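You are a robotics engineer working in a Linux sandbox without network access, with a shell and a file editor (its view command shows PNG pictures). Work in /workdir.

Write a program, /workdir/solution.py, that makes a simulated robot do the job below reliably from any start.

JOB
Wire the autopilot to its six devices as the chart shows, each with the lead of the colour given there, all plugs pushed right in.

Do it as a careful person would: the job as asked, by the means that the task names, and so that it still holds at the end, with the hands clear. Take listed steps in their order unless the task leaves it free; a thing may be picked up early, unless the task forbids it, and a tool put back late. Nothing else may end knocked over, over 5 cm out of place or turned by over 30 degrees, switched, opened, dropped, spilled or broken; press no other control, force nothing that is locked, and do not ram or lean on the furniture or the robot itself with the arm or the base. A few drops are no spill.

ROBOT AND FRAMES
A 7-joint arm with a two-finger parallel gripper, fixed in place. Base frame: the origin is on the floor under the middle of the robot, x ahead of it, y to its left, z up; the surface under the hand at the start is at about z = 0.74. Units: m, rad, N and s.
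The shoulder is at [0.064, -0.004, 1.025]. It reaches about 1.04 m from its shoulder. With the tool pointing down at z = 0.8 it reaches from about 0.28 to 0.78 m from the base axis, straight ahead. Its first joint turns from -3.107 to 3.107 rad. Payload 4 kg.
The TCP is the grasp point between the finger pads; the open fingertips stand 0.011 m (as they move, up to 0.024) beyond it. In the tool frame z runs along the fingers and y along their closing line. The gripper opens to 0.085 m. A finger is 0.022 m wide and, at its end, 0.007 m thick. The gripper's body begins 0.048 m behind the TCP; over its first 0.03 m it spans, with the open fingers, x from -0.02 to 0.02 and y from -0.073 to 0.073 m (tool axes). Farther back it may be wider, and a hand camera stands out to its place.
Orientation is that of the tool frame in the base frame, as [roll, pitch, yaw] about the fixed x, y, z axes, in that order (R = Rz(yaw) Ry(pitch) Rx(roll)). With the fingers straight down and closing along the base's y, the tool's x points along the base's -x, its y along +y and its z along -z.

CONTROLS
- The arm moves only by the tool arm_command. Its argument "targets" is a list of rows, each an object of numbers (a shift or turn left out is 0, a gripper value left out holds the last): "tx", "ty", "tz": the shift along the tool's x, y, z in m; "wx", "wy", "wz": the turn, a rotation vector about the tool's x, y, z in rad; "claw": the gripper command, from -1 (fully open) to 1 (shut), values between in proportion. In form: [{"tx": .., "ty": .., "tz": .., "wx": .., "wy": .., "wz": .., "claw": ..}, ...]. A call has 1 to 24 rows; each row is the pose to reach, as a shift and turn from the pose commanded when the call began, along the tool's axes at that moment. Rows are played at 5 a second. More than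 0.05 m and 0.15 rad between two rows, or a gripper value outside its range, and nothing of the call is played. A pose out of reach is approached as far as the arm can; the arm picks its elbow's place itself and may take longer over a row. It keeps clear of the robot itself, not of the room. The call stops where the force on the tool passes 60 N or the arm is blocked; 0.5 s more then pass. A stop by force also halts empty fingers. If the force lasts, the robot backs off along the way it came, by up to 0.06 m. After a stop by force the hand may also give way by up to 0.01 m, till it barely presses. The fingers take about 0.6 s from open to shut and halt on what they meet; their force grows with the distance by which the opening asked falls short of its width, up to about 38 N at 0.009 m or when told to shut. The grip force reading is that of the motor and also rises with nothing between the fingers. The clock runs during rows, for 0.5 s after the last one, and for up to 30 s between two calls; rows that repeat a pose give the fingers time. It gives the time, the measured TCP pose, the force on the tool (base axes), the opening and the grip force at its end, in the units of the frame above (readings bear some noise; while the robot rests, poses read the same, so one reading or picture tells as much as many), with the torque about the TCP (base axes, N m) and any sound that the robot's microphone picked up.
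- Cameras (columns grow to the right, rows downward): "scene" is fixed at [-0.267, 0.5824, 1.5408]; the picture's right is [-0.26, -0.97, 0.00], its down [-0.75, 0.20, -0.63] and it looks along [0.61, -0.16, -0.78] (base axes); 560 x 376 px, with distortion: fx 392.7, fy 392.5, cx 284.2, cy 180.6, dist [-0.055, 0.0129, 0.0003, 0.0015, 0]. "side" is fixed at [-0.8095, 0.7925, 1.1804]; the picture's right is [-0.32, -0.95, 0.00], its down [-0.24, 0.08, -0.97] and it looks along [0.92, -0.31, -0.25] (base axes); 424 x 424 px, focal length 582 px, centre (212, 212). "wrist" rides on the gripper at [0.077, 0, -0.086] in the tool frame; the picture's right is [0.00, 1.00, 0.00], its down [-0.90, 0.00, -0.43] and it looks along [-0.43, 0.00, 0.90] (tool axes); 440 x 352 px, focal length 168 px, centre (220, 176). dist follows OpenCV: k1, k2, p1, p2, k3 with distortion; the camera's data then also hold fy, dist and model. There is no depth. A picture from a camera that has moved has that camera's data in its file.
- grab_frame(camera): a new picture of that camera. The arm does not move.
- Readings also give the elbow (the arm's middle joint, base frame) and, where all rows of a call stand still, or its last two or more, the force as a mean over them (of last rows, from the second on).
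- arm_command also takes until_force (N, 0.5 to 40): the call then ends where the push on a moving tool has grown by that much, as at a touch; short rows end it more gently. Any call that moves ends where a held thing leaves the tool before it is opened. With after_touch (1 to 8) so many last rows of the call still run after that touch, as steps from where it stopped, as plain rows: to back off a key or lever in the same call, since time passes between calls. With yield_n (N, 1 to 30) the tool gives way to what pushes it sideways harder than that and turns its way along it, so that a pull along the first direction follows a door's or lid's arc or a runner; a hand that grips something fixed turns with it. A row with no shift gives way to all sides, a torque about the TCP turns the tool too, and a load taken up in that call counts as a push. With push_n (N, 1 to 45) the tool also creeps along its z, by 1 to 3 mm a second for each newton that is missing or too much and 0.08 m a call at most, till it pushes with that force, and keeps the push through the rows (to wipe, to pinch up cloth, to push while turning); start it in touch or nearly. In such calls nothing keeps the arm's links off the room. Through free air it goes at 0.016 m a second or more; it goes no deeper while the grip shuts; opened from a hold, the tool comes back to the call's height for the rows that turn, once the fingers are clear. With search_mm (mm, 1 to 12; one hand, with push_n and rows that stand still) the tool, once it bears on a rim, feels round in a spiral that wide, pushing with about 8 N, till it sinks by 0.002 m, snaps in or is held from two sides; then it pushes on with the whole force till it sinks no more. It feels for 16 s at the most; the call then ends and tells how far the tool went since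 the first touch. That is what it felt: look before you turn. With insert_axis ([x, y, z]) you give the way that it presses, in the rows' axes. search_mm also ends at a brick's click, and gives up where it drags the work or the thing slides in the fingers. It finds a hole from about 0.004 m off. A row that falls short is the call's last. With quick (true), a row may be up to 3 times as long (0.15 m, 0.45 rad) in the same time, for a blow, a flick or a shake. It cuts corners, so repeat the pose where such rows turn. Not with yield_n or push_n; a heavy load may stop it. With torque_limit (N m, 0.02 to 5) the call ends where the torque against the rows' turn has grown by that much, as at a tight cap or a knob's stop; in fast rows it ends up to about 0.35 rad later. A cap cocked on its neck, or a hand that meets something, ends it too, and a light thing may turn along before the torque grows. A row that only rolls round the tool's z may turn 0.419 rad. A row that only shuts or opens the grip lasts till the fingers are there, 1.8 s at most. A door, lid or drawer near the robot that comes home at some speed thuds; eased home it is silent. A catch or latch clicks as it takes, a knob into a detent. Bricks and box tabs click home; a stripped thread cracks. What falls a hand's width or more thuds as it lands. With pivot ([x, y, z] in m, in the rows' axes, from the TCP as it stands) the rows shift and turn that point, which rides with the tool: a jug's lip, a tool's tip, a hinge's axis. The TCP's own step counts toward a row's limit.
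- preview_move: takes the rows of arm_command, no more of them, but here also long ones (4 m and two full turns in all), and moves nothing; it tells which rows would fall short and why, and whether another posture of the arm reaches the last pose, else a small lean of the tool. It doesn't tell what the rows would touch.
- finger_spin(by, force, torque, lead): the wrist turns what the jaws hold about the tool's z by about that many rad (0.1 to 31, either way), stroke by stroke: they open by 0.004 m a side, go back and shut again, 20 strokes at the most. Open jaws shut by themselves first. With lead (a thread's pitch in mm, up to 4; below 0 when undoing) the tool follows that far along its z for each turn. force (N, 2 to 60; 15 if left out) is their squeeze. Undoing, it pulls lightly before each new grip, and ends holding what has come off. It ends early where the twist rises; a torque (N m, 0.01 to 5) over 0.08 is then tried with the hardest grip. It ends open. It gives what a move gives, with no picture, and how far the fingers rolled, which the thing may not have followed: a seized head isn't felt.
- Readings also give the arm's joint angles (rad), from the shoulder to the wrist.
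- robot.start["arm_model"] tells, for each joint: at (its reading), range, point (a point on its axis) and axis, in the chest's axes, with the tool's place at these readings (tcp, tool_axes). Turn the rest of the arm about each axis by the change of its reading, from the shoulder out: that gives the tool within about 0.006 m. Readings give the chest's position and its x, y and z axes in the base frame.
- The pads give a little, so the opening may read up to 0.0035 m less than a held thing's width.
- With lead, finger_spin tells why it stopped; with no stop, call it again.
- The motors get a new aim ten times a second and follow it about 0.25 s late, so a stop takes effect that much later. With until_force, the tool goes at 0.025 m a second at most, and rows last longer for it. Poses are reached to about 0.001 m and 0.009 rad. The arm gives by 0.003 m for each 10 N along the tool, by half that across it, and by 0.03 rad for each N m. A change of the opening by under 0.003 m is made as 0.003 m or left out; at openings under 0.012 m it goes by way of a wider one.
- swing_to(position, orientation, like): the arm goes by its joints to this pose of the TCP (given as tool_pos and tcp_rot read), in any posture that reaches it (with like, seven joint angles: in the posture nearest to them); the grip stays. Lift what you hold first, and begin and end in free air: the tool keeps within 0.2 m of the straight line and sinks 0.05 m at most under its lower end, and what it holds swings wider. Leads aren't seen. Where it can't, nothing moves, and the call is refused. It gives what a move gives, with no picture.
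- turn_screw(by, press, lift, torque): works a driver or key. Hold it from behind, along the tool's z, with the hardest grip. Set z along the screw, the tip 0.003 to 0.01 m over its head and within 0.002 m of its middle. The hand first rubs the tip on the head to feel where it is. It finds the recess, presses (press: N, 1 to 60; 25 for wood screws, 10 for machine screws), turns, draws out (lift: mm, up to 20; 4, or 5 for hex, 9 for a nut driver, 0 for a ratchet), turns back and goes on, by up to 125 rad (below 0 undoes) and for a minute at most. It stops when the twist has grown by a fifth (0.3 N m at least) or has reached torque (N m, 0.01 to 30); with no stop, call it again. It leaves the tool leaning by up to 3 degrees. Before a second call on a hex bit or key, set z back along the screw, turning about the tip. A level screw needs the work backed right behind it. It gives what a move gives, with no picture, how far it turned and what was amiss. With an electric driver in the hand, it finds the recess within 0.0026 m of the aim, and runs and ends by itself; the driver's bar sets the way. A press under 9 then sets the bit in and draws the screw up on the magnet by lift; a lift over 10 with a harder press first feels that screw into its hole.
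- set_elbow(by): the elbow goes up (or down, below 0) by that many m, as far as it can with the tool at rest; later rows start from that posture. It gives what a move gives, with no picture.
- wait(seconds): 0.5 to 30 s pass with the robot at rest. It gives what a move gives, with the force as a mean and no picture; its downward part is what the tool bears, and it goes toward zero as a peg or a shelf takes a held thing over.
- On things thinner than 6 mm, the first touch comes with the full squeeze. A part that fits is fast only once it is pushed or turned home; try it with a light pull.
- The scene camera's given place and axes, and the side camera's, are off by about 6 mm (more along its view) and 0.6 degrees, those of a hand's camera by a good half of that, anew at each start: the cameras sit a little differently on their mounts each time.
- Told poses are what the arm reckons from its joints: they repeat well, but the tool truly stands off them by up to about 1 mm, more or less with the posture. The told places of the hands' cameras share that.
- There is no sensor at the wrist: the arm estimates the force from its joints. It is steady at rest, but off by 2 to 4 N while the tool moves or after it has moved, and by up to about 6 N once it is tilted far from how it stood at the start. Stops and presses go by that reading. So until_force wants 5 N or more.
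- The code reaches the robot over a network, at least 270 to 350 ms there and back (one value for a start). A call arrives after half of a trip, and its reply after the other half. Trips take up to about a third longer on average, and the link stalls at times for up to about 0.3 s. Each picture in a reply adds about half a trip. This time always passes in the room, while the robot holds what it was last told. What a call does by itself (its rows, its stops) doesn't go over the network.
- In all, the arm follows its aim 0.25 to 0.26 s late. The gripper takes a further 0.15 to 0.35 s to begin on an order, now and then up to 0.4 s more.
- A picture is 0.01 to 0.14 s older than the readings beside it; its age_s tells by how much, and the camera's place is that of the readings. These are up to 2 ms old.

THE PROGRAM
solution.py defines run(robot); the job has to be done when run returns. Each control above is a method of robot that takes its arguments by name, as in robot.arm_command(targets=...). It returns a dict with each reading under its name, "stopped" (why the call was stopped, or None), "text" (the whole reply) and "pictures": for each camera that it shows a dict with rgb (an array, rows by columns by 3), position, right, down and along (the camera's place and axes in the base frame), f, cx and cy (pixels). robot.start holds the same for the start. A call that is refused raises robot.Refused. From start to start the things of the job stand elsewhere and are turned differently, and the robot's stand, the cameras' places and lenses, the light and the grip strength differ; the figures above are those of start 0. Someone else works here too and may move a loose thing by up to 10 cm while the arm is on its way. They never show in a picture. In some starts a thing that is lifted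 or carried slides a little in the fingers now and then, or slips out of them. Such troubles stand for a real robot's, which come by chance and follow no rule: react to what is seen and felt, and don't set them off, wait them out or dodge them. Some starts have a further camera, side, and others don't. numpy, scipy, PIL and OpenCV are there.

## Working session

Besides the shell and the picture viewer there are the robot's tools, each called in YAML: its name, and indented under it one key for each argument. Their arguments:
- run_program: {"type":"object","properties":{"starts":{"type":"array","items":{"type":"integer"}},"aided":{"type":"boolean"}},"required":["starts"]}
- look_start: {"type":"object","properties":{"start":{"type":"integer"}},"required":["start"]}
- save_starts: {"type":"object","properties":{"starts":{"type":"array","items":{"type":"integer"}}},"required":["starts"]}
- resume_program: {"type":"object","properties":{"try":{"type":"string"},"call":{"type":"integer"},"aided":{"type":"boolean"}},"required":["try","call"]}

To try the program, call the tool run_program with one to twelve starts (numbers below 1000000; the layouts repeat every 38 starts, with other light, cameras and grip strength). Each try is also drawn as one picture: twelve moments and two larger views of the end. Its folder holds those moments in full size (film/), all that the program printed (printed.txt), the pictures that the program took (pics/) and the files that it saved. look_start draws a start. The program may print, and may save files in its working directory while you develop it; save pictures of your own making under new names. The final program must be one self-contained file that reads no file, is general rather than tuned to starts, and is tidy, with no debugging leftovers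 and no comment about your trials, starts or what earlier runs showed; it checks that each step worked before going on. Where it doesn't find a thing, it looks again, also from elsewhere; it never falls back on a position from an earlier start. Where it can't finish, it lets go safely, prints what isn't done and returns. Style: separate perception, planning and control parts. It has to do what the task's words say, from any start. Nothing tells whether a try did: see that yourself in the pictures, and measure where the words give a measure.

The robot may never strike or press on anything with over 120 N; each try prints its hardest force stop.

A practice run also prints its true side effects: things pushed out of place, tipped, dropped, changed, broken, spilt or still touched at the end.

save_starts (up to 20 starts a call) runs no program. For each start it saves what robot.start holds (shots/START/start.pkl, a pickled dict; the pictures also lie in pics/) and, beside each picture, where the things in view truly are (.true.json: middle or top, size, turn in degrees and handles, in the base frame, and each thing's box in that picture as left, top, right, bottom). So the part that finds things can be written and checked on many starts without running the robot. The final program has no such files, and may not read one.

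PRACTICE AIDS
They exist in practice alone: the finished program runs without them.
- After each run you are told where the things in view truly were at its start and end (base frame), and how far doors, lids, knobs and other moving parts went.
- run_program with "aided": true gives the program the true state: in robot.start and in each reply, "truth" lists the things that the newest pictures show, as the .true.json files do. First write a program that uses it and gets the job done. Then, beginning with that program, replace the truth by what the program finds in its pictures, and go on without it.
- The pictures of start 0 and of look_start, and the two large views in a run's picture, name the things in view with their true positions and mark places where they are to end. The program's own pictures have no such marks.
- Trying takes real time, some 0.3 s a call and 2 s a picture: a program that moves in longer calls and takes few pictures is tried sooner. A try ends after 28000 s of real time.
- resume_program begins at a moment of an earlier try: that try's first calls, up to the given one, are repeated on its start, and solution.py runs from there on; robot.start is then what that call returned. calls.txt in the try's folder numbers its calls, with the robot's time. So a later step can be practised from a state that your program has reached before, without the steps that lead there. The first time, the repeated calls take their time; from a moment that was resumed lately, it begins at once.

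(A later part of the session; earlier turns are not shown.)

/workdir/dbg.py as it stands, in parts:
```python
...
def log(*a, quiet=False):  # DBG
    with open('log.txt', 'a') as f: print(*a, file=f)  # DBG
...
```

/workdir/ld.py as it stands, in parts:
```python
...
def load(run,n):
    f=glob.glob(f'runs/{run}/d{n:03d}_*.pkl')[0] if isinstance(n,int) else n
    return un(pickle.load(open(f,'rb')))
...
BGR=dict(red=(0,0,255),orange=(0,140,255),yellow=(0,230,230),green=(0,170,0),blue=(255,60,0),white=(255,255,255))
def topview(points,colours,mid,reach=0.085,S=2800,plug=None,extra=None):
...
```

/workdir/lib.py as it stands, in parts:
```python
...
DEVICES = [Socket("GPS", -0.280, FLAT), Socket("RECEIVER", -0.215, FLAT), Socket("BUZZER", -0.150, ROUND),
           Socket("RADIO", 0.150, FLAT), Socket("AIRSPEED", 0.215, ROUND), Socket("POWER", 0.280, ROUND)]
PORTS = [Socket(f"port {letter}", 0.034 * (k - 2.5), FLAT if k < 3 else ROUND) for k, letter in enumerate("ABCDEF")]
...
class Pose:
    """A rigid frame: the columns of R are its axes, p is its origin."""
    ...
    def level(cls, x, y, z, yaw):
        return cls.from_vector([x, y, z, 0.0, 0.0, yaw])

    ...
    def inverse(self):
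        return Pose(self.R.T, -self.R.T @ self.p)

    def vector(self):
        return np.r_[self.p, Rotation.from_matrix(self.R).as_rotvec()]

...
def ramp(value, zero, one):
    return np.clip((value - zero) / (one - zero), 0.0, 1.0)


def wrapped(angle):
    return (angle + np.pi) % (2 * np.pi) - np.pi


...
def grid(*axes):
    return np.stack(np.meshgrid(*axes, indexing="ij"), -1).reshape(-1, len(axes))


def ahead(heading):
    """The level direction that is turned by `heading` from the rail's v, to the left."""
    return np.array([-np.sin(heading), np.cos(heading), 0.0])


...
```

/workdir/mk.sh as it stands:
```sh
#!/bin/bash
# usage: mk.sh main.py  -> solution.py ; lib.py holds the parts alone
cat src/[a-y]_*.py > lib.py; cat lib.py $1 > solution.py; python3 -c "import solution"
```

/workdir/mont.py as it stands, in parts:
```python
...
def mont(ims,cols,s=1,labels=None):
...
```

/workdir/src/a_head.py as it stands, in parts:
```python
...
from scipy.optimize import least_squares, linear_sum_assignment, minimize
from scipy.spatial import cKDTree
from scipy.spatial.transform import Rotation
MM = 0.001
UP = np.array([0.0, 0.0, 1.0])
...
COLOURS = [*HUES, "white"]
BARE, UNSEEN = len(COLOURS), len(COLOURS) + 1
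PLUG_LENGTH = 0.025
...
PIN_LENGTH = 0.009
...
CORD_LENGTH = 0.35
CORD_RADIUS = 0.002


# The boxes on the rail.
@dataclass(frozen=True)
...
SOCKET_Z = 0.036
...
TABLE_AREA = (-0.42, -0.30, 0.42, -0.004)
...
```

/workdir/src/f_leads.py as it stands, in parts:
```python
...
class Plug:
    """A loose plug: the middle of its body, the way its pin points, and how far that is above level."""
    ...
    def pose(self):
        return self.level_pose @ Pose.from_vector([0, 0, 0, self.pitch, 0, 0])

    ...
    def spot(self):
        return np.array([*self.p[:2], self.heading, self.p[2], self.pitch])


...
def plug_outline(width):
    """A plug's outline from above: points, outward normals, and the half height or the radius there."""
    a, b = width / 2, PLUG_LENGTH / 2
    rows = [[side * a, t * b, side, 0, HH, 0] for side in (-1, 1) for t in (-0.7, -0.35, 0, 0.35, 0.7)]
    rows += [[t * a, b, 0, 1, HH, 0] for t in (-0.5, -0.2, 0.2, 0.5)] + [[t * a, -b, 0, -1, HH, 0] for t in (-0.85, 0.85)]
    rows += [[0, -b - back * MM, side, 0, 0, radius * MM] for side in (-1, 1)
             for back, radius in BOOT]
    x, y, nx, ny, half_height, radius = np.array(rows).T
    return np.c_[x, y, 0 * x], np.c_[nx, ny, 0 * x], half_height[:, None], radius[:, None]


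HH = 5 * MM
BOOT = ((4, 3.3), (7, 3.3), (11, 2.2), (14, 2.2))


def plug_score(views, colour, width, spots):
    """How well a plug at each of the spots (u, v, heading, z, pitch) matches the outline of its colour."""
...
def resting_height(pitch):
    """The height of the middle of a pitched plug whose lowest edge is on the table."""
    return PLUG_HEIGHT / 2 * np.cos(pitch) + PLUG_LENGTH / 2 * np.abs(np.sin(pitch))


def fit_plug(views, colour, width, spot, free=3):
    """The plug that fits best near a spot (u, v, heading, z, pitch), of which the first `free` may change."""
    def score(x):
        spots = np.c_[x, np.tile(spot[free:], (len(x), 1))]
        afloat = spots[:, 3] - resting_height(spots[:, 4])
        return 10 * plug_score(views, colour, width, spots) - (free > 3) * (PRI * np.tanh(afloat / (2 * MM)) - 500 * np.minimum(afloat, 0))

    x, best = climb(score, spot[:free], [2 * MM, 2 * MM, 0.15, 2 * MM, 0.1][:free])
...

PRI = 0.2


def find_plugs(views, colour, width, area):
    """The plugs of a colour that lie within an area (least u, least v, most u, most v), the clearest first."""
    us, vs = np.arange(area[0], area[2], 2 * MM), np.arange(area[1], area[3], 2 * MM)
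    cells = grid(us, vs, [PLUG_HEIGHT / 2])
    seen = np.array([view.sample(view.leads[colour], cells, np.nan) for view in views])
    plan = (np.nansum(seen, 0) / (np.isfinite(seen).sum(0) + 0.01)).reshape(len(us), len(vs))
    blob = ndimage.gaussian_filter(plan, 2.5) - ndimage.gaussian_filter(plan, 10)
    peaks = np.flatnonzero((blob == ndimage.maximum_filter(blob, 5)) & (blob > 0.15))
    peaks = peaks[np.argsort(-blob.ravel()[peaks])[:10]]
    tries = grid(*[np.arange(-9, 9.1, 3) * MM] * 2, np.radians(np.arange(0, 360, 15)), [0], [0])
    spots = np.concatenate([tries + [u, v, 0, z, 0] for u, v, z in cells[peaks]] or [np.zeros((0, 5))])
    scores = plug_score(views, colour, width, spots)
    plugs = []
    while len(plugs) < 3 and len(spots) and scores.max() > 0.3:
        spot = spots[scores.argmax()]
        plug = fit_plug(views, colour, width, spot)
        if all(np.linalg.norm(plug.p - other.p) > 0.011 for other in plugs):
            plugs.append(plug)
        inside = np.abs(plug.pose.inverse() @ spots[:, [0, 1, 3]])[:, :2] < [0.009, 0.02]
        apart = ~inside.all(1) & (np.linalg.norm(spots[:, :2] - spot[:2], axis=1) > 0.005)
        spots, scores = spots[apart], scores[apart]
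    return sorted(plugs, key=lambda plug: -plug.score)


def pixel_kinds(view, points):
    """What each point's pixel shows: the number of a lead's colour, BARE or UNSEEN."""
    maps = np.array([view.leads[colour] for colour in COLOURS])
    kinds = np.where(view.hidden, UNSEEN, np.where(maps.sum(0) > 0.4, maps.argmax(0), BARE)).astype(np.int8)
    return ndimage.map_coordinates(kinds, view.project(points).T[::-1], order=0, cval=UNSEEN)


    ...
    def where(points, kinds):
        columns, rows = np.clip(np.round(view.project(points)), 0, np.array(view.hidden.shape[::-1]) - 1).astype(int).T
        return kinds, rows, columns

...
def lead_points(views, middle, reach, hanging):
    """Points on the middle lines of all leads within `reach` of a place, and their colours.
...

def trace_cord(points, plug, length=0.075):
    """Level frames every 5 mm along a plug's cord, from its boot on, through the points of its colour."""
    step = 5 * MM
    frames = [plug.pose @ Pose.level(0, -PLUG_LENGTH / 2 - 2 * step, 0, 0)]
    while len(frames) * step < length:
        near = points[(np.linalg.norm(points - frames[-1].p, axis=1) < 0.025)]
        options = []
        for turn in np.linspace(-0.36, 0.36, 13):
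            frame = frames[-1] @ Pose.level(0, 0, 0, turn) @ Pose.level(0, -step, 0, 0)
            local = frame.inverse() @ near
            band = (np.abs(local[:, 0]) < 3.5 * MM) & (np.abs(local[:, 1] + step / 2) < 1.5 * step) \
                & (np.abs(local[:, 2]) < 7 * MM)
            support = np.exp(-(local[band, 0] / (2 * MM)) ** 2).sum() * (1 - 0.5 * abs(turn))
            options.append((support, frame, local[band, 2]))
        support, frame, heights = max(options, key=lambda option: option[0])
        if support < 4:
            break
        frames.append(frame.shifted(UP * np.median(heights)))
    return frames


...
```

```bash
cd /workdir; python3 - <<'E'
p='/workdir/src/f_leads.py'; t=open(p).read()
t=t.replace('''HH = 5 * MM
BOOT = ((4, 3.3), (7, 3.3), (11, 2.2), (14, 2.2))


''','').replace('''PRI = 0.2


''','')
t=t.replace('''    a, b = width / 2, PLUG_LENGTH / 2
''','''    a, b, c = width / 2, PLUG_LENGTH / 2, 5 * MM
''').replace('HH','c').replace('for back, radius in BOOT]','for back, radius in ((4, 3.3), (7, 3.3), (11, 2.2), (14, 2.2))]')
t=t.replace('''        return 10 * plug_score(views, colour, width, spots) - (free > 3) * (PRI * np.tanh(afloat / (2 * MM)) - 500 * np.minimum(afloat, 0))
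''','''        unlikely = 0.2 * np.tanh(afloat / (2 * MM)) - 500 * np.minimum(afloat, 0) if free > 3 else 0
        return 10 * plug_score(views, colour, width, spots) - unlikely
''')
t=t.replace('''def find_plugs(''','''def measure_plug(views, plug):
    """A plug with its height and pitch fitted too; what is within the doubt of the fit counts as lying flat."""
    plug = max((fit_plug(views, plug.colour, plug.width, np.r_[plug.spot[:3], resting_height(pitch), pitch], 5)
                for pitch in (0, -0.2)), key=lambda fitted: fitted.score)
    pitch = plug.pitch * ramp(abs(plug.pitch), 0.06, 0.11)
    z = plug.p[2] if plug.p[2] > resting_height(plug.pitch) + 2.5 * MM else resting_height(pitch)
    return fit_plug(views, plug.colour, plug.width, np.r_[plug.spot[:3], z, pitch])


def find_plugs(''')
a=t.index('def trace_cord')
t=t[:a]+'''def table_points(views):
    """Points on all leads as if they lay flat, each from the nearest view, and their colours."""
    cells = grid(np.arange(*TABLE_AREA[::2], 2 * MM), np.arange(*TABLE_AREA[1::2], 2 * MM), [CORD_RADIUS])
    seen = np.array([pixel_kinds(view, cells) for view in views])
    distances = np.array([np.linalg.norm(cells - view.pose.p, axis=1) for view in views])
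    kinds = seen[np.argmin(distances + (seen == UNSEEN), 0), np.arange(len(cells))]
    return cells[kinds < BARE], np.array(COLOURS)[kinds[kinds < BARE]]


def trace_cord(points, start):
    """Level frames, a step apart, along the cord that the points show; they face back to where it starts."""
    nodes = np.r_[[start], points]
    tree = cKDTree(nodes)
    hops = tree.sparse_distance_matrix(tree, 0.02, output_type="coo_matrix")
    length = dijkstra(hops, indices=0)
    hops.data += 0.08 * ramp(hops.data, 4 * MM, 0.02)
    effort, before = dijkstra(hops, indices=0, return_predecessors=True)
    path = [np.argmax(2 * np.minimum(length, 1) - np.minimum(effort, 3))]
    while path[-1]:
        path.append(before[path[-1]])
    path = nodes[path[::-1]]
    arc = np.r_[0, np.cumsum(np.linalg.norm(np.diff(path, axis=0), axis=1))]
    if arc[-1] < 3 * CORD_STEP:
        return []
    line = np.array([np.interp(np.arange(0, arc[-1], CORD_STEP), arc, values) for values in path.T]).T
    line = np.array([np.mean([place, *nodes[near]], 0) for place, near in zip(line, tree.query_ball_point(line, 6 * MM))])
    onward = ndimage.gaussian_filter1d(np.gradient(line, axis=0), 1.2, axis=0)
    return [Pose.level(*place, np.arctan2(du, -dv)) for place, (du, dv, _) in zip(line, onward)]


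def guess_plug(points, colour, width, known_end):
    """Where a plug that cannot be made out should be: at the far end of its cord. None if that is unseen too."""
    cords = [trace_cord(points, start) for start in points[np.argsort(np.linalg.norm(points - known_end, axis=1))[:200:40]]]
    cord = max(cords, key=len, default=[])
    return Plug(colour, cord[-1].p + UP * 4.5 * MM, wrapped(cord[-1].vector()[5] + np.pi), width, 0.0) if cord else None


class Site:
    """What lies round a plug: its cord, and points on all leads with their distance along that cord."""

    def __init__(self, plug, points, colours):
        self.plug, self.points, self.colours = plug, points, colours
        x, y, z = (plug.pose.inverse() @ points).T
        same = colours == plug.colour
        body = same & (np.abs(x) < plug.width / 2 + 2.5 * MM) & (np.abs(y) < PLUG_LENGTH / 2 + 4 * MM)
        pin = (colours == "white") & (np.abs(x) < plug.width / 2 + 1 * MM) & (y > 0) & (z < 6 * MM) \\
            & (y < PLUG_LENGTH / 2 + PIN_LENGTH + 2 * MM)
        boot = plug.pose @ [0, -BOOT_END, 0]
        self.cord = trace_cord(points[same & ~body], boot)
        line = [plug.pose @ [0, CORD_STEP - BOOT_END, 0]] + [frame.p for frame in self.cord]
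        distance, nearest = cKDTree(np.multiply(line, [1, 1, 0.3])).query(points * [1, 1, 0.3])
        self.along = np.where(same & (distance < 6 * MM), (nearest - 1) * CORD_STEP, np.inf)
        self.along[body | pin] = -3 * CORD_STEP

    def obstacles(self, along=0.0):
        """The points of everything but the lead's own stretch about a place along its cord."""
        return self.points[np.abs(self.along - along) > 0.03]

    def covered(self):
        """Whether a cord crosses above the plug, so that it would be lifted with it."""
        x, y, z = (self.plug.pose.inverse() @ self.obstacles()).T
        return np.sum((np.abs(x) < self.plug.width / 2 + 2 * MM) & (z > 1 * MM)
                      & (y > -PLUG_LENGTH / 2) & (y < PLUG_LENGTH / 2 + PIN_LENGTH + 2 * MM)) > 5


def plug_in_socket(views, socket, colour):
    """The plug of that colour as it sits in a socket; None if there is none."""
    spots = grid([socket.u], -PLUG_LENGTH / 2 - np.arange(-2, PIN_LENGTH / MM) * MM, [0], [SOCKET_Z], [0])
    nearest = sorted(views, key=lambda view: abs(view.pose.p[0] - socket.u))[:2]
    scores = plug_score(nearest, colour, socket.plug_width, spots)
    return fit_plug(nearest, colour, socket.plug_width, spots[scores.argmax()], 2)
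'''
open(p,'w').write(t)
p='/workdir/src/a_head.py'; t=open(p).read()
t=t.replace('from scipy.spatial import cKDTree','from scipy.sparse.csgraph import dijkstra\nfrom scipy.spatial import cKDTree').replace('CORD_RADIUS = 0.002\n','CORD_RADIUS = 0.002\nCORD_STEP = 0.005\nBOOT_END = 0.0225\n')
open(p,'w').write(t)
E
./mk.sh dbg.py; cat > t35.py <<'E'
from ld import *
import time
ims=[];lab=[]
for a in sys.argv[1:]:
    run,n=a.split(':'); views,plug=load(run,int(n))[:2]
    u,v,_=plug.p-0.015*ahead(plug.heading); t=time.time()
    if plug.score>0: plug=measure_plug(views,plug)
    pts,col=lead_points(views,[u,v],0.1,COLOURS[:5]); site=Site(plug,pts,col)
    im=topview(pts,col,[u,v],reach=0.1,plug=plug,S=1400)
    for f in site.cord:
        a_,b_=[(int((p[0]-u+.1)*1400),int((v+.1-p[1])*1400)) for p in (f.p,f@[0,.003,0])]; cv2.line(im,a_,b_,(0,0,0),1)
    ims.append(im); lab.append(a[9:]+f' {plug.pitch:.2f} {plug.p[2]*1e3:.0f}')
cv2.imwrite('v/a.png',mont(ims,4,1,lab))
E
python3 t35.py 015_start0:48 015_start0:98 015_start0:57 015_start0:106 015_start22:41 015_start22:33 015_start22:74 015_start5:38 015_start5:74 015_start9:39 015_start9:48 015_start9:18
```

```text
(no output)
```

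View /workdir/v/a.png

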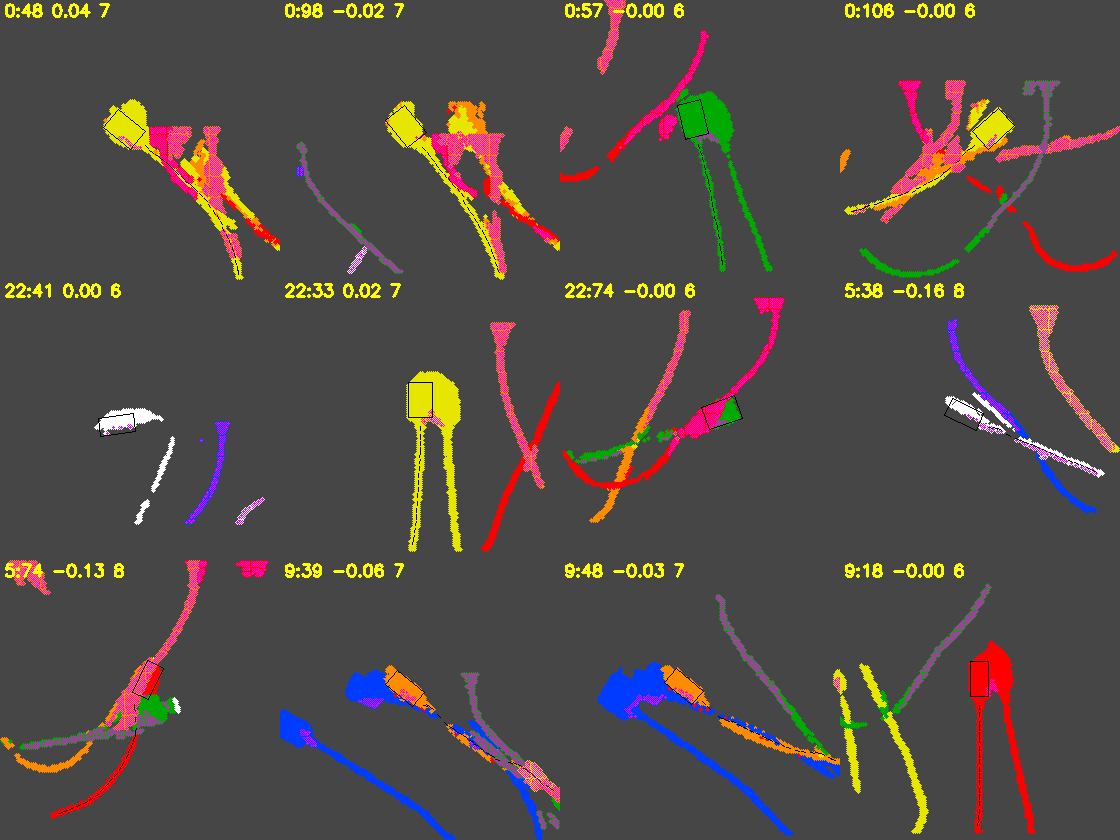

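```bash
cd /workdir; python3 - <<'E'
p='/workdir/src/f_leads.py'; t=open(p).read()
t=t.replace('''tree.sparse_distance_matrix(tree, 0.02, output_type="coo_matrix")
    length = dijkstra(hops, indices=0)
''','''tree.sparse_distance_matrix(tree, 0.035, output_type="coo_matrix")
    length = np.nan_to_num(dijkstra(hops, indices=0), posinf=0)
''').replace('''    path = [np.argmax(2 * np.minimum(length, 1) - np.minimum(effort, 3))]
''','''    end = np.argmax(2 * length - effort)
    path = [end if length[end] > 0.04 else length.argmax()]
''').replace('hops.data += 0.08 * ramp(hops.data, 4 * MM, 0.02)','hops.data += 5 * np.maximum(hops.data - 4 * MM, 0)')
open(p,'w').write(t)
E
./mk.sh dbg.py; cat > t36.py <<'E'
from ld import *
import re,time
W={c:sorted([d,PORTS[p]],key=lambda s:s.u) for d,p,c in zip(DEVICES,[0,2,3,1,5,4],"blue yellow white green orange red".split())}
ims=[]; S={}; Emp={}
for run in ('015_start0','015_start5','015_start22','015_start9'):
    seated=set(); fs=[]
    for b in open(f'runs/{run}/log.txt').read().split('== ')[1:]:
        L=b.split(); name=L[2] if L[2]!='port' else 'port '+L[3]
        if 'relaxed' in b: seated.add(name)
        m=re.search(r'd(\d+)_survey',b)
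        if m: fs.append((int(m.group(1)),set(seated)))
    for n,seated in fs[::3]:
        views=load(run,n)
        for c,ss in W.items():
            for s in ss:
                p=plug_in_socket(views,s,c); (S if s.name in seated else Emp).setdefault(s.name,[]).append([p.score,p.p[1]*1e3+12.5,(p.p[0]-s.u)*1e3])
    views=load(run,fs[len(fs)//2][0]); t=time.time(); pts,col=table_points(views)
    im=np.full((300,840,3),70,np.uint8)
    for p,c in zip(pts,col): cv2.circle(im,(int((p[0]+.42)*1e3),int(-p[1]*1e3)),1,BGR[c],-1)
    for c,ss in W.items():
        k=[s for s in ss if s.name in fs[len(fs)//2][1]]
        if len(k)<2:
            g=guess_plug(pts[col==c],c,.013,[k[0].u,-.03,0] if k else [0,-.15,0])
            if g: cv2.circle(im,(int((g.p[0]+.42)*1e3),int(-g.p[1]*1e3)),14,BGR[c],1)
    ims.append(im); print(time.time()-t)
for k in S:
    a=np.array(S[k]); e=np.array(Emp.get(k,[[0,0,0]])); print(k,len(a),'score',a[:,0].min().round(2),'v',a[:,1].min().round(1),a[:,1].max().round(1),'u',np.abs(a[:,2]).max().round(1),'empty',e[:,0].max().round(2))
cv2.imwrite('v/a.png',mont(ims,2,.75))
E
python3 t36.py
```

```text
0.3401961326599121
0.21745038032531738
0.3384253978729248
0.4158475399017334
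POWER 19 score 0.51 v -3.2 2.9 u 1.9 empty 0.33
port F 21 score 0.49 v -8.1 5.3 u 4.0 empty 0.03
AIRSPEED 26 score 0.78 v -3.3 -0.6 u 1.0 empty 0.01
port E 19 score 0.65 v 0.4 4.1 u 3.5 empty 0.01
port A 21 score 0.6 v 0.1 4.4 u 2.6 empty 0.0
GPS 22 score 0.65 v -2.8 0.9 u 1.7 empty 0.0
BUZZER 7 score 0.52 v -9.9 -2.7 u 2.3 empty 0.27
port D 14 score 0.67 v -1.8 1.6 u 1.6 empty 0.08
port B 15 score 0.64 v 0.1 3.7 u 3.0 empty 0.0
RECEIVER 11 score 0.65 v -0.7 1.5 u 1.5 empty 0.05
RADIO 10 score 0.71 v 0.3 4.3 u 1.4 empty 0.09
port C 9 score 0.48 v -5.1 5.0 u 3.8 empty 0.18
```

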